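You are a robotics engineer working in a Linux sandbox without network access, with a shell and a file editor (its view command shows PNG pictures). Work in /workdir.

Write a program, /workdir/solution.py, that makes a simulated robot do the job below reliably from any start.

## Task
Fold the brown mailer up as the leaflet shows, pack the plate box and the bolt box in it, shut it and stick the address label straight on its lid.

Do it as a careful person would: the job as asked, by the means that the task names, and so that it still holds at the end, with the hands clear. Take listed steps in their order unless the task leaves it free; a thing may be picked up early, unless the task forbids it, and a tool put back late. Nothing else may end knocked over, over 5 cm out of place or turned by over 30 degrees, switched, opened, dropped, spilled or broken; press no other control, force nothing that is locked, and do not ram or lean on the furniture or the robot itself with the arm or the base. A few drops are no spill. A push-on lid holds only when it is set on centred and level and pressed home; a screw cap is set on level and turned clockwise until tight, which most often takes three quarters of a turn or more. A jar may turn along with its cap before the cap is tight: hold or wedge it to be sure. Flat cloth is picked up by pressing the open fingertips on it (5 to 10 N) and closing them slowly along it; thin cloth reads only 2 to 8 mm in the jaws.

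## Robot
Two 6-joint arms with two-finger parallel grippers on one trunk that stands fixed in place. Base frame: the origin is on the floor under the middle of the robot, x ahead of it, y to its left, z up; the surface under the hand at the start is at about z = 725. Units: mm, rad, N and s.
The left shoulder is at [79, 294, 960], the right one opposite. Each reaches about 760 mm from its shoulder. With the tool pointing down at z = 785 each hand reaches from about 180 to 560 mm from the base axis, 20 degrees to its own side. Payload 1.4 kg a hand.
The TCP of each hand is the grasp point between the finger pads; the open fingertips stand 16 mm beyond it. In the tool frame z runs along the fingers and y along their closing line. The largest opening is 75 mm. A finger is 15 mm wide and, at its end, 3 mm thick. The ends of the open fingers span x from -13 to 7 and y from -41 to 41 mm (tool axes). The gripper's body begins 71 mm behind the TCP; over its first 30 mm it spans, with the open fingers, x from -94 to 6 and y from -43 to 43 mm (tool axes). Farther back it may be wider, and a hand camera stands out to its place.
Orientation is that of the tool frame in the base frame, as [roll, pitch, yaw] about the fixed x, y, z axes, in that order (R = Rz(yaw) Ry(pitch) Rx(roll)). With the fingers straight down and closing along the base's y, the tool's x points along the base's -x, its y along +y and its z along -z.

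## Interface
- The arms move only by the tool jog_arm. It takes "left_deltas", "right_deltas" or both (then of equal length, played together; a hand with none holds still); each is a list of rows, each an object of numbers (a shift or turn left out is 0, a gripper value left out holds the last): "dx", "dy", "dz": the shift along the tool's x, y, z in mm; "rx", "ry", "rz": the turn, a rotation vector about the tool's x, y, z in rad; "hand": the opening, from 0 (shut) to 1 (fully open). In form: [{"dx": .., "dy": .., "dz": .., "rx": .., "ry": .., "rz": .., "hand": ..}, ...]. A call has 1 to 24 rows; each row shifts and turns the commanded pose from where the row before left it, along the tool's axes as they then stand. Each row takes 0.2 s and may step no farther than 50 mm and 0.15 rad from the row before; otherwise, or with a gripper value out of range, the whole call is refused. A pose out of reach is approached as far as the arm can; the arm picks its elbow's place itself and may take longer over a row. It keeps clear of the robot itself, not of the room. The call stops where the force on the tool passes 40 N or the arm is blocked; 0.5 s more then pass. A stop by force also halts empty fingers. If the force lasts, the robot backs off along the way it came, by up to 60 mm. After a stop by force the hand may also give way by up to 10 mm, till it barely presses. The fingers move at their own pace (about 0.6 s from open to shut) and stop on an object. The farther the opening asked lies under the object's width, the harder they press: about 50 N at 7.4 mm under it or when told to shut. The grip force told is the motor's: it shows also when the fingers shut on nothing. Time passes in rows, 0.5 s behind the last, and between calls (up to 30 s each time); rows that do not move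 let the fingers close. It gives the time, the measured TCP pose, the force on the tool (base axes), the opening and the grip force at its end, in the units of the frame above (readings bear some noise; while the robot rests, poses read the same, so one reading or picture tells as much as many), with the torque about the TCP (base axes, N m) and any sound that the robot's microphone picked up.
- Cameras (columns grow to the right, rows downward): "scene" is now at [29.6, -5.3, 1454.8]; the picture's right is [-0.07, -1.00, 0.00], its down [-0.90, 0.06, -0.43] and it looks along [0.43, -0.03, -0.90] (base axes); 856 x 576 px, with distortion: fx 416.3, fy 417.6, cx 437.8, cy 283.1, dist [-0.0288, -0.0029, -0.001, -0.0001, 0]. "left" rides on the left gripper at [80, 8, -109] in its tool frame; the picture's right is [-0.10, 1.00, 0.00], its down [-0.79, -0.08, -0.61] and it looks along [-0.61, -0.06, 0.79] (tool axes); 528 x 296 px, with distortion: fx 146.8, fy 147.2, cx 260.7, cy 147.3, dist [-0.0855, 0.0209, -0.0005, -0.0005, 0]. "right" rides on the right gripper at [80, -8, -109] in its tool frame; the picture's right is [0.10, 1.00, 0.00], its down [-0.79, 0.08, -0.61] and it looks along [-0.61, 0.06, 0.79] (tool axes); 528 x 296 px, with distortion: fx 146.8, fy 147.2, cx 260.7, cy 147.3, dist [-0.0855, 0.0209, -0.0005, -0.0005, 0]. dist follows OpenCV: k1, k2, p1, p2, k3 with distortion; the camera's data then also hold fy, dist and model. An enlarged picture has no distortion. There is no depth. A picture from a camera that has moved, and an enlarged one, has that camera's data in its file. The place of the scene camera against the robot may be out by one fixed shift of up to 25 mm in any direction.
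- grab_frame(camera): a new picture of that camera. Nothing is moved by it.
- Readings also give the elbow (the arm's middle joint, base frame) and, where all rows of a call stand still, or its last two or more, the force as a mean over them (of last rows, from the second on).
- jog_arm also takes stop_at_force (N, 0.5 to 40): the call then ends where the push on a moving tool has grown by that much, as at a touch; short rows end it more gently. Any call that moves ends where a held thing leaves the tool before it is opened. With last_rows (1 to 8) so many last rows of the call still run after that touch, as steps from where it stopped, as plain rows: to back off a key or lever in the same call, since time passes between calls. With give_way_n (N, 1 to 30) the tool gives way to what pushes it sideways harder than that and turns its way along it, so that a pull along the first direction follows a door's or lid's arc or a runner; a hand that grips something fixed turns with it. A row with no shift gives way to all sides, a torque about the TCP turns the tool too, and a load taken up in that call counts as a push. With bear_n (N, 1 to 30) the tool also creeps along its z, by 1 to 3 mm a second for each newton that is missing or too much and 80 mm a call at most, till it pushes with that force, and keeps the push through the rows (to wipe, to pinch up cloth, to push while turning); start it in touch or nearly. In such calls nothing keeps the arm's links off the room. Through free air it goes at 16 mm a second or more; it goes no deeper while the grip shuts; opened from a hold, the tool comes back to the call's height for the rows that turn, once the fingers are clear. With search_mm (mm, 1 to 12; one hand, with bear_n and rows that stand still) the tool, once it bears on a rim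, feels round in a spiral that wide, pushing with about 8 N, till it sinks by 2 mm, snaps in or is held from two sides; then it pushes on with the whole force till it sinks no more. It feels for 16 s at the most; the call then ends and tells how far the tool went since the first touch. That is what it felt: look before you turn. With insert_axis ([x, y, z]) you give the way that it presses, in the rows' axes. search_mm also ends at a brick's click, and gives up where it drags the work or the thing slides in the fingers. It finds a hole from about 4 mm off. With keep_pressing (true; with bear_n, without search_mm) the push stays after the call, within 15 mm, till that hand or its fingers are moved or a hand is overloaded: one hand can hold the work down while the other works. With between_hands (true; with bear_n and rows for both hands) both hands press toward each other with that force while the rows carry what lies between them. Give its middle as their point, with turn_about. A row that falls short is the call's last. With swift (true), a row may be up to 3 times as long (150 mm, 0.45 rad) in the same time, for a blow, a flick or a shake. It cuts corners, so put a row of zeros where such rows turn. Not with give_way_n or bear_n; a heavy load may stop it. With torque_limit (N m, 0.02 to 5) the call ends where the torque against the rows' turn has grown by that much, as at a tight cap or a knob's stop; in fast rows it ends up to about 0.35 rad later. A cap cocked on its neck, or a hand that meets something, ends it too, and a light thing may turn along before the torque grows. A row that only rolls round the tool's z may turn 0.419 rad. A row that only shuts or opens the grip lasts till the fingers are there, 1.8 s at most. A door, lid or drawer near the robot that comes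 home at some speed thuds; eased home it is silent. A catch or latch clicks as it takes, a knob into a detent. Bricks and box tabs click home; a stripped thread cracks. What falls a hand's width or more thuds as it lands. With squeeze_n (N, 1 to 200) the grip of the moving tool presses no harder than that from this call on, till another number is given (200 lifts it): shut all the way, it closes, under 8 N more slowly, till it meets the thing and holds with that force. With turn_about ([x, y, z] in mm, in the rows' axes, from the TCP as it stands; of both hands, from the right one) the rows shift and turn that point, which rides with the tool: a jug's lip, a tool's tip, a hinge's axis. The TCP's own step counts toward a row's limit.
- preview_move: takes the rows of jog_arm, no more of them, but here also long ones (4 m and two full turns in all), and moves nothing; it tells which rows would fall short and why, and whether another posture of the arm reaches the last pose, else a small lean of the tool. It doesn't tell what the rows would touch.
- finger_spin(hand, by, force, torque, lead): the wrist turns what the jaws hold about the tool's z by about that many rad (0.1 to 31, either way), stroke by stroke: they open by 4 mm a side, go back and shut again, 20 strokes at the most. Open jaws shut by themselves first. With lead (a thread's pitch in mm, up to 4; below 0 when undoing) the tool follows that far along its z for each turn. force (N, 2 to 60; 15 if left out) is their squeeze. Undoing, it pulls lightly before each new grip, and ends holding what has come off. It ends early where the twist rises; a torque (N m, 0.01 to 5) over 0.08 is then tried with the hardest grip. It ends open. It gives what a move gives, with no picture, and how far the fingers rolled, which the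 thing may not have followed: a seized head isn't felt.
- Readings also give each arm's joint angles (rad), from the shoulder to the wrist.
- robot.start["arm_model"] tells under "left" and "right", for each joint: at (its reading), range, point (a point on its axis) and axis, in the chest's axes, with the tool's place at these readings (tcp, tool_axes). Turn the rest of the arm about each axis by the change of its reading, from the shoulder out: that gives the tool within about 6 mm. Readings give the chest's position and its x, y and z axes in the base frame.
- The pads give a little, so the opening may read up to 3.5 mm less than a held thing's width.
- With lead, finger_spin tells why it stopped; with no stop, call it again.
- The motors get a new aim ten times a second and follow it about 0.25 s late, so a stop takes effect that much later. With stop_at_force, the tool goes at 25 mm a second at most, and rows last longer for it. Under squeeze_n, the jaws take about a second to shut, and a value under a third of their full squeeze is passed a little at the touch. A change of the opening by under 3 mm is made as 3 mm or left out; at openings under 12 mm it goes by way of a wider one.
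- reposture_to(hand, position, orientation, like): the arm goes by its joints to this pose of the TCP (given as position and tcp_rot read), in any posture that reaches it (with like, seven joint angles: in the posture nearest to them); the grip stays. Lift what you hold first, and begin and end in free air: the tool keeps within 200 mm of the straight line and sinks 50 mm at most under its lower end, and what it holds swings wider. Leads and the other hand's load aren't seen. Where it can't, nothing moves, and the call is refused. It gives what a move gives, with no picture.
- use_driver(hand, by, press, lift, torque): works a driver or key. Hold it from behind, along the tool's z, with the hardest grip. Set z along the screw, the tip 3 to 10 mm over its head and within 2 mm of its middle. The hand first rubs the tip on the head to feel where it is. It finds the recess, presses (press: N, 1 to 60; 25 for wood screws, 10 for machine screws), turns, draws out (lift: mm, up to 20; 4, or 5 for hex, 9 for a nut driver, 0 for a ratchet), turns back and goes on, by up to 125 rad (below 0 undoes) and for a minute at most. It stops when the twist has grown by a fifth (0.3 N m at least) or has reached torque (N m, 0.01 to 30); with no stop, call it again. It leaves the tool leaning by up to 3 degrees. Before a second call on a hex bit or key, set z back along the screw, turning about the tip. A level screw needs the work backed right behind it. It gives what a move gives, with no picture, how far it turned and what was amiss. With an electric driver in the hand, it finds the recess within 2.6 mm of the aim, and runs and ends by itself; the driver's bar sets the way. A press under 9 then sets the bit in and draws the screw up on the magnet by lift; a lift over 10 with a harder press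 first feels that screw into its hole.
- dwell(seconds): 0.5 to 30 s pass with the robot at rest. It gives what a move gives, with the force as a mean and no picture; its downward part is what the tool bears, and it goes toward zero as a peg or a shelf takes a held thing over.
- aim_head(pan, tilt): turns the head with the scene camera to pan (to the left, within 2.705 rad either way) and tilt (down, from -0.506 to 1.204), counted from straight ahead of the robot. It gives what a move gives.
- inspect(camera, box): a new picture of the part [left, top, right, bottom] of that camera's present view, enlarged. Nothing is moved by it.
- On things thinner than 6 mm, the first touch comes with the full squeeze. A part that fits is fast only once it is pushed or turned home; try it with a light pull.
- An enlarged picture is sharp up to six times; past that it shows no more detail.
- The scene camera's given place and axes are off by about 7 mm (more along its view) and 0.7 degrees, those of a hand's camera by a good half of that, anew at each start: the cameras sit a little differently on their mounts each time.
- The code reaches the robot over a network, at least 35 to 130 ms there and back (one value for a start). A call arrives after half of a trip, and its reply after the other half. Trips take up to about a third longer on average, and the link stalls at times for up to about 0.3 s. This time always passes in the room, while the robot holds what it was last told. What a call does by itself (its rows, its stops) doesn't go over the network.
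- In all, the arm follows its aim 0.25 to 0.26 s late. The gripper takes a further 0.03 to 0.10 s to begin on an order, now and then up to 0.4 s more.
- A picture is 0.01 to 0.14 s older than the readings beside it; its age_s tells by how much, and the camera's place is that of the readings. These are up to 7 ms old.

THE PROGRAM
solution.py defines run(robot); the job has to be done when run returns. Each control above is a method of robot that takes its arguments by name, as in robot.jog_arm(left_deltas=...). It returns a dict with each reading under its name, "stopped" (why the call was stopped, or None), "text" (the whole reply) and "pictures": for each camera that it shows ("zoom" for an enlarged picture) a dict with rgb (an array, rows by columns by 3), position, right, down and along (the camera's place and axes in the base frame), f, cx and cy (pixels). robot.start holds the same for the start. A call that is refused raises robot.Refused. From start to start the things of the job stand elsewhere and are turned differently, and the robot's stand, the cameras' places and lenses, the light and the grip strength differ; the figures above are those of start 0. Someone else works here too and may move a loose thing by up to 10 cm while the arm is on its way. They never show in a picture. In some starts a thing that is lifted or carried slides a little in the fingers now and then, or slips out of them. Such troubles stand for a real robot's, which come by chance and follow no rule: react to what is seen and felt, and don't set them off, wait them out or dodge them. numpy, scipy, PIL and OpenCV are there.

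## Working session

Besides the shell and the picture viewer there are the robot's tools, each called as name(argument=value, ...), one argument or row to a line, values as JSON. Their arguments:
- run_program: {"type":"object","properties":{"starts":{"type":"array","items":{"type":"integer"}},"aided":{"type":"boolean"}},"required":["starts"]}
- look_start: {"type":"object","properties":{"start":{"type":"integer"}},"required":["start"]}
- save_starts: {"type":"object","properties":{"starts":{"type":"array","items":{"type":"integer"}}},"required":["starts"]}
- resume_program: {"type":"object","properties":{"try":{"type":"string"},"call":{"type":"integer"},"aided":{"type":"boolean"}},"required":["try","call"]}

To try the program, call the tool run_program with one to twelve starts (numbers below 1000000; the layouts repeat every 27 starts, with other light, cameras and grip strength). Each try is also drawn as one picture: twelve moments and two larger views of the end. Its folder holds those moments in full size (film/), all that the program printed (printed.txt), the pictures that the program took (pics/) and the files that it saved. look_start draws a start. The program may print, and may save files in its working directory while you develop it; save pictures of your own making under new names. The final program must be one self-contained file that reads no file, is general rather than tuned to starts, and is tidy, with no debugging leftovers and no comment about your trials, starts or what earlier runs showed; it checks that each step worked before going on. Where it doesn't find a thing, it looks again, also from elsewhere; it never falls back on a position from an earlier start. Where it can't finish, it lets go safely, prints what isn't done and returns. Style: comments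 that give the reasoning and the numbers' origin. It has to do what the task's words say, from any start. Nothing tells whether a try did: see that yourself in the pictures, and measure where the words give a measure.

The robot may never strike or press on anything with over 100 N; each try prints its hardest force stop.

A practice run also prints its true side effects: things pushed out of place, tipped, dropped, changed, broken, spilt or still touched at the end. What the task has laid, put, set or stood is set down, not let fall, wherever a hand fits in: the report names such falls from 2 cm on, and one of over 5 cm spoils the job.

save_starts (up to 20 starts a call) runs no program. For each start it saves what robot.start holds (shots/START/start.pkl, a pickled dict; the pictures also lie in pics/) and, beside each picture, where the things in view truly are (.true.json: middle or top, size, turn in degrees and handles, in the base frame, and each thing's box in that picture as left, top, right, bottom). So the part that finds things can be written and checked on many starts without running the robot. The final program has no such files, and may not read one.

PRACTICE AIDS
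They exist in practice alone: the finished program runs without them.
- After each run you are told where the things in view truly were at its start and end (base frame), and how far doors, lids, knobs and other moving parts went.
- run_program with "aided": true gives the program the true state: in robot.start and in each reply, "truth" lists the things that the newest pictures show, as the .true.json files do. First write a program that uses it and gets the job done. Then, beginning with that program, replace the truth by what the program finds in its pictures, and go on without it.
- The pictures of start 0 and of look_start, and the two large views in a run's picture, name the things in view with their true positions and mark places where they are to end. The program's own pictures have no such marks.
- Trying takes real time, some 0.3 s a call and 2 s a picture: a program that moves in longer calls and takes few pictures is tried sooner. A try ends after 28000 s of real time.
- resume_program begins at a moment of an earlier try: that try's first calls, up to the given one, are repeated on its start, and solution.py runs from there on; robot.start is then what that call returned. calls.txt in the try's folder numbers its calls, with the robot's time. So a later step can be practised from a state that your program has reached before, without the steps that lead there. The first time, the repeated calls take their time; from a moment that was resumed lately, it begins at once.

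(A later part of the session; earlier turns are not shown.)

View /workdir/tmp/f65.png

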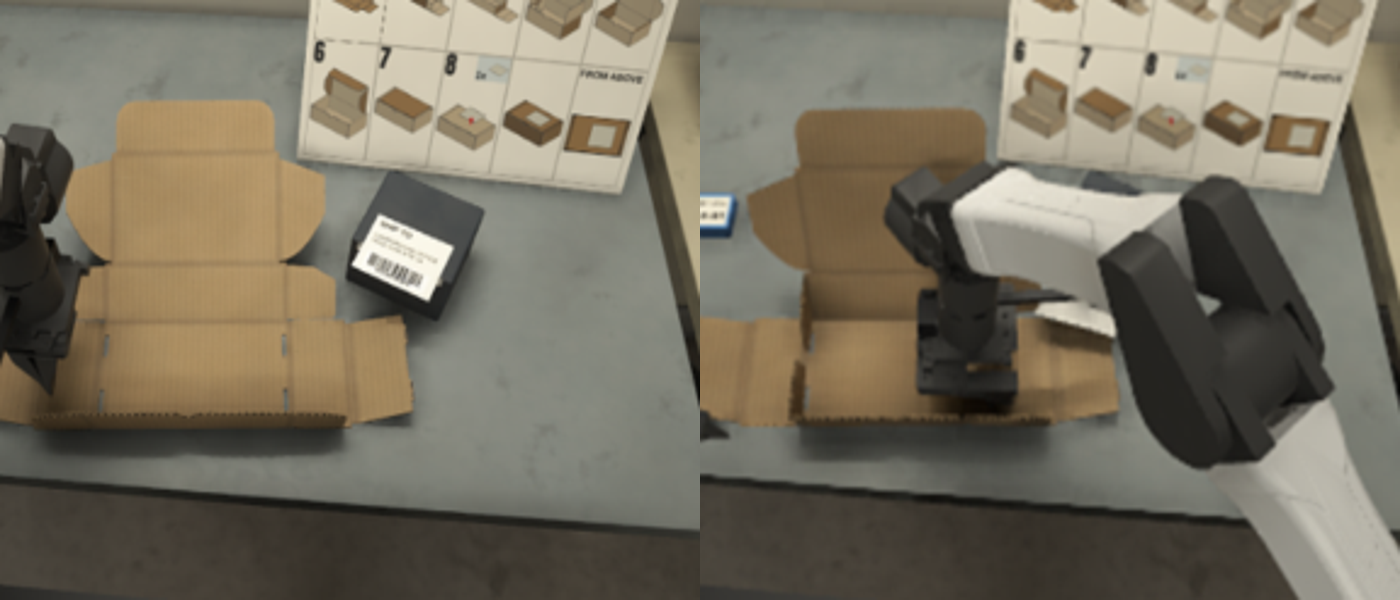

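```bash
cd /workdir; for b in 137 138 139 143; do ./S $b | sed -E 's/ ; SNAP.*//; s/ ; END.*//' | cut -c1-420; done
```

```text
137_start54 | SNAP 23 1684s done: Lwing=89 back=91 front=89 lid=91 tuck=89 | [436.0, 70.0, 726.0] yaw -72 tilt 0 | addre [ 8 -5 63] -1.0 t2
137_start57 | CRASH GiveUp('the mailer is not to be seen') run:2979 persist:2655 get_ready:2679 find_mailer:1414
137_start58 | B@1880s:there is no room ; R:1945s left wing folded in
137_start64 | R:310s front wall stand ; B@940s:stopped in row 4 (left hand): the arm was blocked; the comma ; R:997s right side wall locked
137_start65 | R:462s front wall stand ; R:1152s front wall stand ; R:1616s front wall has sunk ; B@1898s:the finger is held back ; R:1932s right side wall locked ; B@1932s:the finger is held back ; R:1976s right side wall locked ; B@1976s:the finger is held back ; R:2020s right side wall locked ; B@2020s:the finger is held back ; R:2064s right side wall locked ; B@2064s:the finger is held back ; CRASH GiveUp('the rig
137_start66 | SNAP 23 1648s done: Lwing=89 back=91 front=89 lid=91 tuck=89 | [451.0, 53.0, 726.0] yaw -73 tilt 0 | addre [ 6 -6 63] -3.0 t2
137_start69 | B@1558s:the mailer is out of reach ; B@1558s:the mailer is out of reach ; B@1558s:the mailer is out of reach ; B@1558s:the mailer is out of reach ; B@1558s:the mailer is out of reach ; B@1558s:the mailer is out of reach ; B@1558s:the mailer is out of reach ; B@1558s:the mailer is out of reach ; B@1558s:the mailer is out of reach
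137_start70 | B@1615s:the label does not peel ; R:1641s label on the lid
137_start71 | B@1496s:the label does not peel ; R:1523s label on the lid ; R:1588s label on the lid
137_start72 | R:641s front wall stand
137_start76 | SNAP 23 1649s done: Lwing=89 back=91 front=89 lid=91 tuck=89 | [441.0, 58.0, 726.0] yaw -69 tilt 0 | addre [ 6 -1 63] 1.0 t2
137_start78 | B@1078s:the mailer is not where it was ; R:1177s bolt box packed
138_start109 | SNAP 24 2047s done: Lwing=89 Rwing=89 lid=91 | [432.0, 18.0, 726.0] yaw -73 tilt 0 | addre [ 2 -5 63] -2.0 t2
138_start110 | R:438s front wall stand ; R:660s front wall stand
138_start111 | SNAP 24 1913s done: Lwing=89 front=89 lid=91 tuck=89 | [448.0, 41.0, 726.0] yaw -74 tilt 0 | addre [ 2 -5 63] -2.0 t2
138_start113 | SNAP 24 1795s done: Lwing=89 back=91 front=89 lid=91 tuck=89 | [439.0, 86.0, 726.0] yaw -69 tilt 0 | addre [ 0 -5 63] -2.0 t2
138_start115 | B@810s:stopped in row 2 (left hand): the arm was blocked; the comma ; B@1393s:the label does not peel ; R:1420s label on the lid
138_start117 | R:309s left side come off the ; R:684s front wall stand ; R:862s front wall stand ; R:1106s front wall stand ; R:1155s front wall stand ; R:1204s front wall stand ; CRASH GiveUp('the front wall does not stand') run:2990 persist:2666 fold_walls:2715 ensure:2650
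138_start119 | B@871s:stopped in row 3 (left hand): the arm was blocked; the comma ; B@1492s:the label is not in the hand ; R:1544s label on the lid
138_start121 | R:640s front wall stand ; B@688s:stopped in row 1 (right hand): the arm was blocked (hand on  ; R:1034s back wall stand ; B@1034s:there is no room ; R:1583s back wall stand
138_start122 | SNAP 23 1748s done: Lwing=89 back=91 front=89 lid=91 tuck=89 | [480.0, 115.0, 726.0] yaw -65 tilt 0 | addre [ 5 1 63] -2.0 t2
138_start127 | B@1436s:the label does not peel ; R:1466s label on the lid
138_start128 | R:197s left side come off the ; R:241s left side come off the ; R:514s front wall stand
138_start131 | R:522s front wall stand ; B@694s:right hand out of reach, approached as far as the arm can: r
139_start139 | B@1236s:stopped in row 6 (left hand): the arm was blocked; the comma
139_start141 | R:531s front wall stand
139_start143 | R:433s front wall stand ; R:588s front wall stand ; B@1744s:stopped in row 1 (left hand): the held thing left the tool;  ; B@1801s:the mailer is out of reach ; B@1801s:the mailer is out of reach ; B@1801s:the mailer is out of reach ; B@1801s:the mailer is out of reach ; B@1801s:the mailer is out of reach ; B@1801s:the mailer is out of reach ; B@1801s:the mailer is out of reach ; B@1801s:the mailer is o
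139_start144 | B@469s:left hand out of reach, approached as far as the arm can: ro ; R:753s front wall stand ; B@753s:left hand out of reach, approached as far as the arm can: ro ; B@2180s:the label does not peel ; R:2209s label on the lid ; B@2209s:the mailer is out of reach ; B@2209s:the mailer is out of reach ; B@2209s:the mailer is out of reach ; B@2209s:the mailer is out of reach ; B@2209s:the mailer is out of r
139_start148 | B@1348s:stopped in row 6 (left hand): the arm was blocked; the comma ; B@1954s:the label does not peel ; R:1980s label on the lid
139_start156 | R:430s front wall stand ; B@897s:left hand out of reach, approached as far as the arm can: ro
139_start160 | R:661s front wall stand
139_start161 | R:451s front wall stand
143_start65 | R:243s right side come off th ; B@442s:stopped in row 12 (right hand): the arm was blocked (hand on ; R:701s back wall stand ; R:817s back wall stand ; B@1302s:the finger is held back ; R:1337s right side wall locked ; B@1337s:the finger is held back ; R:1379s right side wall locked ; B@1379s:the finger is held back ; R:1434s right side wall locked ; B@1434s:the finger is held back ; R:1478s right side 
143_start78 | SNAP 24 1715s done: Lwing=89 Rwing=89 back=91 front=89 lid=91 tuck=89 | [417.0, 49.0, 726.0] yaw -52 tilt 0 | addre [ 2 -8 63] -1.0 t2
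143_start139 | SNAP 24 1874s done: Lwing=89 back=91 front=89 lid=91 tuck=89 | [464.0, 109.0, 726.0] yaw -67 tilt 0 | addre [ 3 -6 63] -2.0 t2
143_start166 | B@1244s:stopped in row 5 (left hand): the arm was blocked; the comma ; R:1338s right side wall locked
143_start168 | B@1416s:stopped in row 6 (left hand): the arm was blocked; the comma ; R:1456s right front ear folded ; R:1886s left wing folded in ; R:1930s left wing folded in
143_start186 | SNAP 24 1656s done: Lwing=89 back=91 front=89 lid=91 tuck=89 | [422.0, 73.0, 726.0] yaw -49 tilt 0 | addre [ 3 -8 63] -2.0 t2
143_start187 | SNAP 23 1847s done: Lwing=89 Rwing=89 front=89 lid=91 tuck=88 | [449.0, -44.0, 726.0] yaw -71 tilt 0 | addre [ 8 -6 63] 3.0 t2
143_start188 | SNAP 24 1869s done: Lwing=89 back=91 front=89 lid=91 tuck=89 | [469.0, 124.0, 726.0] yaw -64 tilt 0 | addre [ 3 -7 63] -3.0 t2
143_start189 | SNAP 24 1727s done: Ltop=83 Lwing=89 back=91 front=89 lid=91 tuck=89 | [444.0, 63.0, 726.0] yaw -71 tilt 0 | addre [ 4 -8 63] -3.0 t2
143_start190 | B@556s:there is no room ; R:1088s back wall stand ; R:2284s lid stay shut ; R:2303s lid stay shut
143_start191 | SNAP 23 1758s done: Lwing=89 Rtop=83 back=91 front=89 lid=91 tuck=89 | [446.0, 55.0, 726.0] yaw -73 tilt 0 | addre [ 4 -3 63] -1.0 t2
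143_start213 | SNAP 24 1657s done: Ltop=83 Lwing=89 Rwing=89 back=91 lid=91 | [439.0, 46.0, 726.0] yaw -54 tilt 0 | addre [ 1 -8 63] -3.0 t2
```

```bash
cd /workdir; for d in runs/14[01]_start*; do echo "$d: $(grep -v '^$' $d/printed.txt | cut -c1-95 | tr '\n' ';' | cut -c1-420)"; done; cat src/e_things.py | head -60
```

```text
runs/140_start165: 
runs/140_start166: Backing out at 1608 s: there is no room;Backing out at 1637 s: there is no room;
runs/140_start167: 
runs/140_start168: 
runs/140_start169: 
runs/140_start170: Backing out at 1338 s: the box is not between the fingers;
runs/140_start171: 
runs/140_start172: 
runs/140_start173: 
runs/140_start174: Backing out at 1314 s: the box is not between the fingers;
runs/140_start175: 
runs/140_start176: 
runs/141_start177: 
runs/141_start178: 
runs/141_start179: 
runs/141_start180: 
runs/141_start181: 
runs/141_start182: 
runs/141_start183: Backing out at 1324 s: the box is not between the fingers;
runs/141_start184: 
runs/141_start185: 
runs/141_start186: Backing out at 564 s: stopped in row 8 (right hand): the arm was blocked; the commanded pose is;Backing out at 1146 s: the side wall is not between the fingers;Backing out at 1441 s: the tabs do not click;Backing out at 1765 s: the tabs do not click;Backing out at 2002 s: the tabs do not click;Backing out at 2298 s: the tabs do not click;Stopped: the left side wall is not locked. Not done: fold the left side, fold th
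runs/141_start187: Backing out at 906 s: right hand out of reach, approached as far as the arm can: row 1;Backing out at 1853 s: stopped in row 12 (left hand): the arm was blocked; the commanded pose i;
runs/141_start188: Backing out at 621 s: stopped in row 1 (right hand): the arm was blocked (hand on something out;


# ---------------------------------------------------------------- seeing the boxes and the label

# Length, width and height (mm), measured off rectified pictures.
SIZES = {"plate box": (125, 46, 20), "bolt box": (95, 50, 19), "label": (90, 75, 0)}
# The label lies on top of its feeder: the feeder's size, and how far its middle is behind the label's.
FEEDER, FEEDER_BEHIND = (120, 118, 75), 46


class Block:
    """A cuboid: its middle, its axes and its size along them."""

    def __init__(self, centre, R, size):
        self.centre, self.R, self.size = np.asarray(centre, float), R, np.asarray(size, float)

    def __call__(self, *p):
        return self.centre + np.asarray(p[0] if len(p) == 1 else p, float) @ self.R.T

    @property
    def yaw(self):
        return np.degrees(np.arctan2(self.R[1, 0], self.R[0, 0]))

    def points(self, pitch=10):
        grid = np.meshgrid(*[np.linspace(-a / 2, a / 2, int(a / pitch) + 2) for a in self.size])
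        return self(np.stack(grid, -1).reshape(-1, 3))

    def rim(self, view):
        """Points on the outline as the view shows it: places, pixels, outward normals, the edges' numbers."""
        eye, rows = (view.eye - self.centre) @ self.R, []
        for number, (a, signs) in enumerate(itertools.product(range(3), itertools.product((-1, 1), repeat=2))):
            middle = np.insert(signs, a, 0) * self.size / 2
            facing = np.delete(np.insert(signs, a, 0) * (eye - middle) > 0, a)
            if facing[0] != facing[1]:
                way = np.eye(3)[a]
                rows += [(*(middle + t * way), *way, number) for t in np.arange(3 - self.size[a] / 2, self.size[a] / 2 - 2, 3)]
        rows = np.array(rows)
        rows = rows[view.shows(self(rows[:, :3]))]
        points = self(rows[:, :3])
        pixels = view.project(points)
        normals = unit(view.project(points + rows[:, 3:6] @ self.R.T) - pixels + 1e-9)[:, ::-1] * (1, -1)
        normals *= np.sign(((pixels - view.project(self.centre)) * normals).sum(1, keepdims=True))
        return points, pixels, normals, rows[:, 6].astype(int)


def tint(view, name):
    """A picture in which the named thing is about 1 higher than table and card."""
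    r, g, b = np.moveaxis(view.rgb, -1, 0)
    if name == "label":
        return np.log(view.rgb.min(-1) + 20) / 0.5
    if name == "label on card":
        # By hue, its print makes no edges.
        return -view.warm / 0.17
    return (2 * g - r - b if name == "plate box" else b - r) / (r + g + b + 30) / 0.17


def fit_block(view, name, block, slack, reaches=(12, 8, 5, 3, 2, 2)):
    """Fits a block to the thing's outline. `slack` says how far it may shift (mm) along and turn (degrees)
    about its own axes, `reaches` how far edges are sought (mm). Returns the block, the share of the shown
    outline that was found, and the share of the whole outline that is."""
```

```bash
cd /workdir; ls runs/141_start186 | head; sed -n 1,6p runs/141_start186/calls.txt | cut -c1-300; wc -l runs/141_start186/calls.txt; ls runs/141_start186/pics | wc -l; f=$(ls runs/141_start186/pics/*left.json | head -2 | tail -1); cat $f | head -c 900; echo; cat runs/141_start186/printed.txt
```

```text
calls.txt
film
film.png
pics
printed.txt
solution.py
1 1.6 s jog_arm
2 5.4 s jog_arm
3 6.5 s aim_head
4 6.6 s grab_frame
5 7.2 s grab_frame
6 7.4 s grab_frame
1344 runs/141_start186/calls.txt
336
{"position": [509.4, 301.9, 967.4], "right": [0.9955, -0.0814, -0.0474], "down": [-0.0134, -0.6211, 0.7836], "along": [-0.0932, -0.7795, -0.6193], "f": 146.8, "cx": 260.7, "cy": 147.3, "fy": 147.2, "dist": [-0.0855, 0.0209, -0.0005, -0.0005, 0], "model": "radial", "age_s": 0.132}
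Backing out at 564 s: stopped in row 8 (right hand): the arm was blocked; the commanded pose is now the measured one
Backing out at 1146 s: the side wall is not between the fingers
Backing out at 1441 s: the tabs do not click
Backing out at 1765 s: the tabs do not click
Backing out at 2002 s: the tabs do not click
Backing out at 2298 s: the tabs do not click
Stopped: the left side wall is not locked. Not done: fold the left side, fold the right side, pack the boxes, shut the box, stick the label on.
```

```bash
cd /workdir; for r in 143_start166 137_start64 138_start115 138_start119 139_start139 139_start148; do echo "#### $r"; grep -v travel runs/$r/verbose.txt | awk '/== .*side roll/{n++; t=$0} /BLOCKED.*side wall is not locked/{print t; print}' | cut -c1-200; done; grep -v travel runs/143_start166/verbose.txt | awk '/== 1244s/{f=1} /== 1338s/{f=0} f' | sed -E 's/ l e\[[^]]*\] F\[[^]]*\] w[0-9\/]*//' | cut -c1-170
```

```text
#### 143_start166
== 1244s right side roll
 BLOCKED the right side wall is not locked: stopped in row 5 (left hand): the arm was blocked; the commanded pose is now the measured one
#### 137_start64
== 940s right side roll
 BLOCKED the right side wall is not locked: stopped in row 4 (left hand): the arm was blocked; the commanded pose is now the measured one
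#### 138_start115
#### 138_start119
#### 139_start139
#### 139_start148
== 1244s right side roll
 arrange from [429 224] 272 worth [-67] to [430 240] -63 worth 9
 route cost 12 space 60
1253s drag:1879 | M[441 234 728]-64
1254s drag:1883 | M[431 231 729]-64
1255s drag:1883 
1257s drag:1884 | M[429 230 726]-65
 look share 0.86 moved [5 -2] -1.0
 true/seen | err [1 5] 0.7
 arrange from [430 235] 296 worth [-8] to [430 240] -63 worth 9
 route cost 4 space 60
1259s drag:1879 
1260s drag:1883 
1261s drag:1883 | M[429 230 729]-65
1262s drag:1884 
 look share 0.85 moved [5 -3] -1.3
 true/seen | err [1 4] 0.3
 arrange from [430 234] 295 worth [-16] to [430 240] -63 worth 9
 route cost 4 space 60
1265s drag:1879 
1266s drag:1883 
1266s drag:1883 
1268s drag:1884 
 look share 0.79 moved [4 -3] -0.9
 true/seen | err [1 5] 0.7
 arrange from [430 235] 296 worth [-9] to [430 240] -63 worth 9
 route cost 4 space 60
1271s drag:1879 
1271s drag:1883 
1272s drag:1883 
1274s drag:1884 
 look share 0.79 moved [4 -2] -0.9
 true/seen | err [0 6] 0.8
 arrange from [430 236] 296 worth [-5] to [430 240] -63 worth 9
 route cost 4 space 60
1276s drag:1879 
1277s drag:1883 
1278s drag:1883 
1280s drag:1884 
 look share 0.79 moved [4 -1] -0.8
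 true/seen | err [1 7] 1.8
 arrange from [431 236] 296 worth [-2] to [430 240] -63 worth 9
 route cost 4 space 60
1282s drag:1879 
1283s drag:1883 
1284s drag:1883 | M[430 229 733]-66
1285s drag:1884 
 look share 0.77 moved [4 -0] -0.8
 true/seen | err [1 8] 1.8
 arrange from [431 237] 296 worth [-1] to [430 240] -63 worth 9
 route cost 4 space 60
1288s drag:1879 
1289s drag:1883 
1289s drag:1883 
1291s drag:1884 
 look share 0.74 moved [3 -0] -0.8
 true/seen | err [1 8] 1.9
 arranged [431 237] 296 worth [1]
 look share 0.75 moved [0 1] 0.1
 true/seen | err [2 8] 2.0
1299s roll_side:2087 r e[1 -1 -1] F[1 -1 0] w0/45 
1301s track:1904 r e[-0 0 -2] F[1 -3 0] w0/44 | Rinner=34 Router=16 Rtop=10
1303s track:1904 r e[-6 -1 5] F[1 2 -0] w37/0 | Rinner=28 Router=60 Rtop=7
1304s track:1904 r e[-6 -4 1] F[1 3 0] w75/0 | Rinner=26 Router=90
1306s stopped in row 5 (left hand): the arm was blocked; the commanded pose is now the measured one
 STOP l F[-1 2 3] T[-2 4 -0] q[-1 29 0 151 -45 105 16] m0.41 r F[0 -2 1] T[1 0 -0] q[38 60 0 65 9 73 29] m0.95 {}
 BLOCKED the right side wall is not locked: stopped in row 5 (left hand): the arm was blocked; the commanded pose is now the measured one
1319s recover:2629 r e[1 1 1] F[1 -1 1] w75/0 | Rtop=16 M[433 237 730]-64
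1320s recover:2629 
1324s recover:2639 r e[1 -0 -6] F[-0 0 -0] w75/0 | Rinner=19 Router=51 Rtop=10 M[427 242 726]-66
1326s recover:2639 
 reset right
 reset left
 look share 0.86 moved [-10 1] -1.4
 true/seen | err [2 4] 0.6
```

```bash
cd /workdir; grep -ohE " lid=[6-9][0-9]/[0-9]+" runs/12[0-9]_start*/log.txt runs/13[0-9]_start*/log.txt runs/143_start*/log.txt | sort | uniq -c | awk '{printf "%s×%s  ", $2, $1}'; echo; cat src/d_see.py | sed -n 1,235p
```

```text
lid=82/97×1  lid=82/98×1  lid=88/91×1  lid=91/100×2  lid=91/101×3  lid=91/102×1  lid=91/106×1  lid=91/108×1  lid=91/91×1  lid=91/92×3  lid=91/94×1  lid=91/95×3  lid=91/96×3  lid=91/97×19  lid=91/98×7  lid=91/99×4  lid=92/92×2  lid=92/97×1  


# ---------------------------------------------------------------- pictures

# The front edge of the plate that carries the arms (measured in scene pictures); it hides the table's near strip.
SHELF = vec(152, 0, 960)


class View:
    """A picture with its camera. `balls` are the parts of the robot that may hide things in it, as may `card`."""

    def __init__(self, picture, balls, error=(np.eye(3), np.zeros(3)), card=None):
        rgb = cv2.GaussianBlur(picture["rgb"].astype(np.float32), (0, 0), 0.7)
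        total = rgb.sum(-1) + 30
        # Card differs from table and robot by its warm hue, in shadows too; its faces differ by light.
        self.rgb, self.warm, self.light = rgb, (rgb[..., 0] - rgb[..., 2]) / total, np.log(total)
        self.size = vec(rgb.shape[1], rgb.shape[0])
        u, _, v = np.linalg.svd(np.column_stack([picture[k] for k in ("right", "down", "along")]))
        self.told = np.array(picture["position"], float), u @ v
        self.eye, self.R, self.balls = error[0] @ self.told[0] + error[1], error[0] @ self.told[1], balls
        self.focal, self.centre = vec(picture["f"], picture.get("fy", picture["f"])), vec(picture["cx"], picture["cy"])
        self.dist = np.array(picture.get("dist", np.zeros(5)), float)
        self.card = card

    def project(self, points):
        p = (points - self.eye) @ self.R
        x, y = np.moveaxis(p[..., :2] / np.maximum(p[..., 2:], 1e-3), -1, 0)
        k1, k2, p1, p2 = self.dist[:4]
        r2 = x * x + y * y
        g = 1 + np.minimum(r2, 6) * (k1 + np.minimum(r2, 6) * k2)
        bent = np.stack([x * g + 2 * p1 * x * y + p2 * (r2 + 2 * x * x), y * g + p1 * (r2 + 2 * y * y) + 2 * p2 * x * y], -1)
        return np.clip(self.centre + self.focal * bent, -9999, 9999)

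    def rays(self, pixels):
        seen = (np.asarray(pixels, float).reshape(-1, 1, 2) - self.centre) / self.focal
        flat = cv2.undistortPointsIter(seen, np.eye(3), self.dist, None, None, (3, 30, 1e-6)).reshape(-1, 2)
        return unit(np.c_[flat, np.ones(len(flat))] @ self.R.T)

    def on_level(self, pixels, z):
        rays = self.rays(pixels)
        return self.eye + rays * ((z - self.eye[2]) / rays[:, 2:])

    def sample(self, image, pixels):
        """The image's values at pixels of shape (rows, columns, 2)."""
        return cv2.remap(image, pixels.astype(np.float32), None, cv2.INTER_LINEAR, borderMode=cv2.BORDER_REPLICATE)

    def shows(self, points, margin=4):
        """Which points lie in the picture, with no part of the robot before them."""
        if len(points) > 8000:
            return np.concatenate([self.shows(part, margin) for part in np.array_split(points, len(points) // 4000)])
        pixels, sight = self.project(points), points - self.eye
        inside = ((pixels > 4) & (pixels < self.size - 5)).all(-1) & (sight @ self.R[:, 2] > 15)
        if self.eye[0] < SHELF[0]:
            inside &= np.cross(SHELF - self.eye, sight)[:, 1] < 0
        centres, radii = self.balls[0] - self.eye, self.balls[1] + margin
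        far = np.linalg.norm(centres, axis=1) > radii + 12      # the camera's own housing hides nothing
        centres, radii, length = centres[far], radii[far], np.linalg.norm(sight, axis=-1)[:, None]
        along = np.clip(sight @ centres.T / length, 0, length)
        squared = (centres ** 2).sum(1) - 2 * along * (sight @ centres.T / length) + along ** 2
        if self.card is not None:
            inside &= self.card.cast(self.eye, unit(sight)).min(1) > length[:, 0] - 5
        return inside & (squared > radii ** 2).all(1)

    def move(self, shift, rotation):
        self.eye, self.R = self.eye + shift, turn(rotation) @ self.R

    def error(self):
        """The rigid motion from where the camera was said to be to where it is now taken to be."""
        Q = self.R @ self.told[1].T
        return Q, self.eye - Q @ self.told[0]

    def gradient(self, points, normals):
        """How the points' pictures move along the picture's `normals` per mm in space."""
        steps = self.project(points[:, None] + 0.1 * np.eye(3)) - self.project(points)[:, None]
        return (steps * normals[:, None]).sum(-1) / 0.1

    def profiles(self, image, pixels, normals, reach):
        """The image's slope across edges, from `reach` pixels inside to as many outside."""
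        across = np.arange(-reach - 1, reach + 2)[:, None] * normals[:, None]
        along = normals[:, None, ::-1] * (1, -1)
        values = sum(self.sample(image, pixels[:, None] + across + k * along) for k in (-1.5, 0, 1.5)) / 3
        return values[:, 2:] - values[:, :-2]


def peaks(strength, reach):
    """The place (pixels from the middle) and height of the best peak in each row, near ones preferred."""
    offsets = np.arange(-reach, reach + 1)
    top = np.zeros_like(strength)
    top[:, 1:-1] = strength[:, 1:-1] * (strength[:, 1:-1] >= np.maximum(strength[:, :-2], strength[:, 2:]))
    best = np.clip((np.minimum(top, 4) * np.exp(-0.7 * (offsets / reach) ** 2)).argmax(1), 1, 2 * reach - 1)
    a, b, c = (strength[np.arange(len(best)), best + k] for k in (-1, 0, 1))
    return offsets[best] + np.clip(0.5 * (c - a) / np.maximum(2 * b - a - c, 1e-6), -1, 1), top[np.arange(len(best)), best]


# ---------------------------------------------------------------- seeing the mailer

NAMES = list(PANELS)
CREASES = NAMES[1:]


def _outlines(pitch=5):
    """Points along every panel's outline: panel, place, outward direction; and the panels as a map."""
    rows, chart = [], np.zeros((len(NAMES), 900, 1000), np.uint8)
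    for i, name in enumerate(NAMES):
        outline = np.array(PANELS[name][3], float)
        cv2.fillPoly(chart[i], [np.round((outline + (250, 135)) * 2).astype(np.int32)], 1)
        sense = np.sign(cv2.contourArea(outline.astype(np.float32), True))
        for a, b in zip(outline, np.roll(outline, -1, 0)):
            count = int(np.linalg.norm(b - a) / pitch) + 1
            out = sense * unit(b - a)[::-1] * (1, -1)
            rows += [(i, *(a + (b - a) * (k + 0.5) / count), 0, *out, 0) for k in range(count)]
    rows = np.array(rows)
    return rows[:, 0].astype(int), rows[:, 1:4], rows[:, 4:], chart


RIM_PANEL, RIM_POINT, RIM_OUT, CHART = _outlines()
# CARRIES[i, j]: turning crease j moves panel i.
CARRIES = np.zeros((len(NAMES), len(NAMES)), bool)
for _i, _name in enumerate(NAMES[1:], 1):
    CARRIES[_i] = CARRIES[NAMES.index(PANELS[_name][0])] | (np.arange(len(NAMES)) == _i)


class Card:
    """The mailer in a given place and shape, as a camera would see it."""

    def __init__(self, frame, angles):
        poses = panel_poses(angles)
        self.frame, self.angles = frame, angles
        self.R = np.array([frame.R @ poses[name][0] for name in NAMES])
        self.t = np.array([frame(poses[name][1]) for name in NAMES])

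    def cast(self, eye, rays):
        """Distances along the rays to every panel (inf for a miss), as rays by panels."""
        origin = np.einsum("pji,pj->pi", self.R, eye - self.t)
        way = np.einsum("pji,nj->npi", self.R, rays)
        distance = -origin[:, 2] / (way[..., 2] + 1e-12)
        cell = np.clip((origin[:, :2] + way[..., :2] * distance[..., None] + (250, 135)) * 2 + 0.5, 0, (999, 899)).astype(int)
        hit = CHART[np.arange(len(NAMES)), cell[..., 1], cell[..., 0]] * (distance > 0)
        return np.where(hit, distance, np.inf)

    def rim(self, view):
        """The outline points that show as edges: their numbers, places, pixels and outward normals
        in the picture, and whether other card lies behind them."""
        R = self.R[RIM_PANEL]
        points = np.einsum("nij,nj->ni", R, RIM_POINT) + self.t[RIM_PANEL]
        out, face = np.einsum("nij,nj->ni", R, RIM_OUT), R[..., 2]
        rays = unit(points - view.eye)
        aside = unit(np.cross(rays, np.cross(face, out)) + 1e-9)
        aside *= np.sign((aside * out).sum(1, keepdims=True))
        # Of the card's two faces, the one that reaches farther out makes the outline.
        points = points + CARD / 2 * np.sign((aside * face).sum(1, keepdims=True)) * face
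        length = np.linalg.norm(points - view.eye, axis=1)
        keep = np.flatnonzero(view.shows(points) & (np.abs((rays * face).sum(1)) > 0.08))
        points, aside, length, panel = points[keep], aside[keep], length[keep], RIM_PANEL[keep]
        inside = self.cast(view.eye, unit(points - 2.5 * aside - view.eye))
        inside[np.arange(len(keep)), panel] = np.inf
        outside = self.cast(view.eye, unit(points + 3 * aside - view.eye))
        behind, depth = outside.argmin(1), outside.min(1)
        flush = (np.abs(depth - length) < 12) & (np.abs((self.R[behind, :, 2] * face[keep]).sum(1)) > 0.9)
        good = (inside.min(1) > length - 5) & (depth > length - 8) & ~flush & ((behind != panel) | np.isinf(depth))
        keep, points, aside = keep[good], points[good], aside[good]
        pixels = view.project(points)
        along = unit(view.project(points + np.cross(face, out)[keep]) - pixels + 1e-9)
        normals = along[:, ::-1] * (1, -1)
        normals *= np.sign(((view.project(points + aside) - pixels) * normals).sum(1, keepdims=True))
        return keep, points, pixels, normals, np.isfinite(depth[good])

    def edges(self, view, reach):
        """The rim, and for each of its points how edge-like the picture is along its normal (1: just so)."""
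        keep, points, pixels, normals, on_card = self.rim(view)
        if not len(keep):
            return keep, points, normals, np.zeros((0, 2 * reach + 1))
        # Across a card's edge the hue falls by about 0.08 within two pixels, the light changes by 10 % or more.
        hue = -view.profiles(view.warm, pixels, normals, reach) / 0.025
        light = np.abs(view.profiles(view.light, pixels, normals, reach)) / 0.05
        return keep, points, normals, np.where(on_card[:, None], np.minimum(light, 2 + 0.1 * light), hue)

    def motion(self, keep, points):
        """How the points move with x, y, yaw and each crease angle (mm per mm or degree)."""
        axis = np.array([self.R[i] @ vec(PANELS[n][2][1], -PANELS[n][2][0], 0) for i, n in enumerate(CREASES, 1)])
        pivot = np.array([self.R[i] @ vec(*PANELS[n][1], 0) + self.t[i] for i, n in enumerate(CREASES, 1)])
        folds = np.cross(axis, points[:, None] - pivot) * CARRIES[RIM_PANEL[keep], 1:, None]
        spin = np.cross(UP, points - self.frame.origin)[:, None]
        return np.concatenate([np.tile(np.eye(3)[:2], (len(keep), 1, 1)), np.radians(spin), np.radians(folds)], 1)


def fit_card(views, card, slack, reaches=(16, 12, 8, 5, 4, 3, 3)):
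    """Fits place and shape of the card, and the cameras' poses, to the edges in the views.
    `slack` gives how uncertain each is: "place" and "camera" as (mm, degrees), creases in degrees.
    Returns the card, for each point of its outline whether it was found, and the remaining covariance."""
    mm, deg = slack.get("place", (0, 0))
    prior = [mm, mm, deg] + [slack.get(name, 0) for name in CREASES]
    own = len(prior)
    prior = np.array(prior + list(np.repeat(slack.get("camera", (0, 0)), 3)) * len(views), float) + 1e-4
    moved = np.zeros(len(prior))
    for reach in reaches:
        rows, errors, found = [], [], []
        for i, view in enumerate(views):
            keep, points, normals, strength = card.edges(view, reach)
            offset, height = peaks(strength, reach)
            slope = view.gradient(points, normals)
            row = np.zeros((len(keep), len(prior)))
            row[:, :own] = (card.motion(keep, points) * slope[:, None]).sum(-1)
            row[:, own + 6 * i:own + 6 * i + 6] = np.c_[-slope, np.radians(np.cross(slope, points - view.eye))]
            # The outline is known to about 1 mm, and its picture to half a pixel.
            noise = np.hypot(0.5, np.linalg.norm(slope, axis=1))
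            rows.append((row / noise[:, None])[height > 1])
            errors.append((offset / noise)[height > 1])
            found.append((height > 1) & (np.abs(offset) < 1.5 * noise))
        rows, errors, step = np.vstack(rows), np.concatenate(errors), np.zeros(len(prior))
        for scale in np.linspace(max(reach / 2, 1), max(reach / 6, 0.8), 4):
            # Neighbouring points err together, so four of them count as one.
            weight = 0.25 / (1 + ((errors - rows @ step) / scale) ** 2) ** 2
            normal = (rows.T * weight) @ rows + np.diag(prior ** -2.0)
            step = np.linalg.solve(normal, (rows.T * weight) @ errors - moved / prior ** 2)
        moved += step
        frame = Frame(card.frame.origin + vec(*step[:2], 0), card.frame.yaw + step[2])
        card = Card(frame, {n: card.angles.get(n, 0.0) + d for n, d in zip(CREASES, step[3:])})
        for view, part in zip(views, step[own:].reshape(-1, 6)):
            view.move(part[:3], np.radians(part[3:]))
    return card, np.concatenate(found), np.linalg.inv(normal)


def share(found):
    """The share of an outline that was found; a short one counts for less."""
    return found.sum() / (len(found) + 10)


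def likeliest(view, card, shapes):
    """The card in that of the `shapes` (angles of the same creases) which explains the view best."""
    best, carried = (-np.inf,), CARRIES[:, [NAMES.index(name) for name in shapes[0]]].any(1)
    slack = {name: 8 if name in shapes[0] else 4 for name in np.array(NAMES)[carried]}
    for shape in [{}] + shapes:
        fitted, found, _ = fit_card([view], Card(card.frame, {**card.angles, **shape}), slack, (24, 14, 8, 4, 4))
        # A chance edge lies at about 0.4 of all places; the shape that was expected wins a draw.
```

```bash
cd /workdir; for d in runs/13[89]_start* runs/143_start*; do echo -n "${d#runs/}: "; grep -E "^[0-9]+s dab:" $d/verbose.txt | sed -E 's/.* l e\[ ?[-0-9]+ +[-0-9]+ +([-0-9]+)\] F\[[^]]* ([-0-9]+)\].*/\1\/\2/' | tr '\n' ' ' | cut -c1-150; echo; done; cat src/f_label.py
```

```text
138_start109: 3/13 2/12 2/13 2/12 2/13 2/12 2/13 1/12 1/13 1/11 

138_start110: 4/13 2/13 3/12 3/14 2/12 2/13 2/14 1/13 1/12 2/12 

138_start111: -2/11 0/12 0/12 -0/12 -0/12 -0/11 -0/12 -1/12 -1/11 -1/12 

138_start113: 3/13 3/12 3/13 3/13 1/12 2/12 2/12 1/13 1/12 1/13 

138_start115: -2/11 -1/12 -1/12 -1/12 -2/12 -1/10 -2/12 -3/11 -2/12 -2/13 

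138_start117: 
138_start119: 2/11 0/12 1/12 1/12 -1/12 -0/13 -0/11 -1/12 -1/12 -0/12 

138_start121: -0/12 2/12 2/12 3/14 1/12 2/11 2/12 1/13 1/13 1/12 

138_start122: 4/13 1/12 1/13 1/12 0/12 0/13 0/12 -1/13 -1/12 -1/12 

138_start127: 1/13 0/11 1/12 0/13 0/10 0/12 -0/11 -1/11 -1/12 -0/12 

138_start128: -0/11 1/12 1/12 1/12 0/12 1/12 1/12 -0/11 -0/12 0/11 

138_start131: -0/11 0/13 1/12 1/11 -1/11 -0/12 -0/12 -2/12 -1/11 -1/11 

139_start139: 3/12 1/13 1/13 1/12 1/13 1/11 1/12 -0/12 -0/13 -0/12 

139_start141: 3/12 3/13 3/12 3/14 2/13 2/13 2/14 1/12 1/13 2/13 

139_start143: 
139_start144: 
139_start148: 2/10 1/12 1/11 2/12 0/12 1/13 1/12 -1/11 -0/11 -0/11 

139_start156: 5/13 1/12 1/13 2/12 -0/12 0/12 0/12 -1/11 -1/11 -1/12 

139_start160: 2/12 1/11 2/12 2/14 1/11 1/12 1/13 -0/12 0/12 0/12 

139_start161: 3/12 3/13 3/13 3/14 2/13 2/12 3/12 1/13 1/12 2/13 

143_start139: -1/13 -3/14 -2/12 -3/12 -3/13 -3/12 -3/12 -4/10 -4/12 -4/11 

143_start166: 4/12 3/12 3/12 4/12 3/12 3/12 3/12 2/12 2/12 2/13 

143_start168: 3/13 1/12 1/12 1/13 0/13 0/12 1/12 -0/11 -0/11 0/11 

143_start186: 1/12 3/12 3/13 3/12 2/13 2/12 2/12 1/12 1/12 2/12 

143_start187: 3/13 3/12 4/15 4/13 2/13 3/14 3/12 1/13 2/12 2/13 

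143_start188: 3/11 3/12 3/12 3/11 3/11 3/12 2/11 1/11 2/13 2/11 

143_start189: -1/12 2/13 2/14 2/12 1/12 1/12 2/13 1/11 1/13 1/11 

143_start190: 17/18 17/18 18/18 11/15 3/14 3/12 3/13 6/13 6/13 6/13 8/14 9/14 9/16 

143_start191: 3/13 1/14 2/12 2/12 0/11 1/12 1/13 -1/11 0/12 1/12 

143_start213: 3/12 3/13 3/12 3/13 2/13 3/12 2/12 1/11 2/12 2/13 

143_start65: 
143_start78: 1/12 3/13 3/13 3/14 3/13 3/12 3/13 2/12 2/13 2/13 



# ---------------------------------------------------------------- holding the label

# Where the leaflet shows the label's middle: on the shut lid, clear of the print by its hinge (mailer frame).
LABEL_SPOT = vec(4, -9, 64)
# The label stands 25 mm over its feeder's edge, and the fingers take about half of that.
OVERHANG, BITE = 25, 13
# The fingers' slope as they lay the label down; at this the scene camera still sees its face.
SLOPE = 28
# The label lets go of its feeder once it is bent back by this much; at half of it the feeder is dragged along.
PEEL = 69


class LabelGrip:
    """A pinch on a corner of the label's overhang; from a corner it peels easily, from the middle it lifts
    the feeder. All aims are in the frame of the label lying flat."""

    def __init__(self, corner, lean, flip):
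        self.corner, self.lean, self.flip = corner, lean, flip
        self.hinge = Hinge(vec(37 * corner, OVERHANG - SIZES["label"][1] / 2, 0), vec(0, -1, 0))
        self.work = {"right": [aim.moved(LABEL_SPOT) for aim in self.laying()[::2]]}

    def finger(self, point, angle, opening):
        """The tip of the finger on the glued side at `point`."""
        R = self.hinge.astride(angle, vec(-1, 0, 0), self.lean) @ yawed(self.flip)
        return Aim(point, R, opening, at=TIP - vec(0, np.sign(R[:, 1] @ self.hinge.normal(angle)) * opening / 2, 0))

    def pinching(self, angle, opening=0):
        return self.finger(self.hinge.at(angle, OVERHANG - BITE), angle, opening)

    def hooking(self, angle=PEEL):
        """The lower finger meets the label's edge and carries it up round the feeder's edge, with the
        upper one opened just enough to pass over the feeder."""
        hinge, opening = self.hinge, min((BITE * sin(angle) + 18) / cos(angle), OPEN)
        arc = [hinge.at(a, OVERHANG - 1) - BITE * hinge.along(angle) for a in np.linspace(0, angle, 5)]
        before = arc[0] - 8 * hinge.normal(angle)
        return [self.finger(point, angle, opening) for point in (before + 25 * hinge.along(angle), before, *arc)]

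    def peeling(self, angle=PEEL):
        return [self.pinching(angle).moved(vec(0, back, up)) for back, up in ((3, 8), (15, 26), (28, 45), (28, 75))]

    def held(self):
        """The label in the tool's frame: it stands out flat between the fingers."""
        aim = self.pinching(0)
        return Block(-aim.tcp @ aim.R, aim.R.T, SIZES["label"])

    def laying(self):
        """The far edge comes down first, then the label is rolled down towards the fingers."""
        span = SIZES["label"][1] - OVERHANG
        arc = [self.pinching(SLOPE).moved(span * vec(0, 1 - cos(a), sin(a))) for a in np.linspace(SLOPE, 0, 4)]
        return [arc[0].moved(25 * UP), *arc, arc[-1].moved(vec(0, -28, 0)), arc[-1].moved(vec(0, -48, 30))]
```

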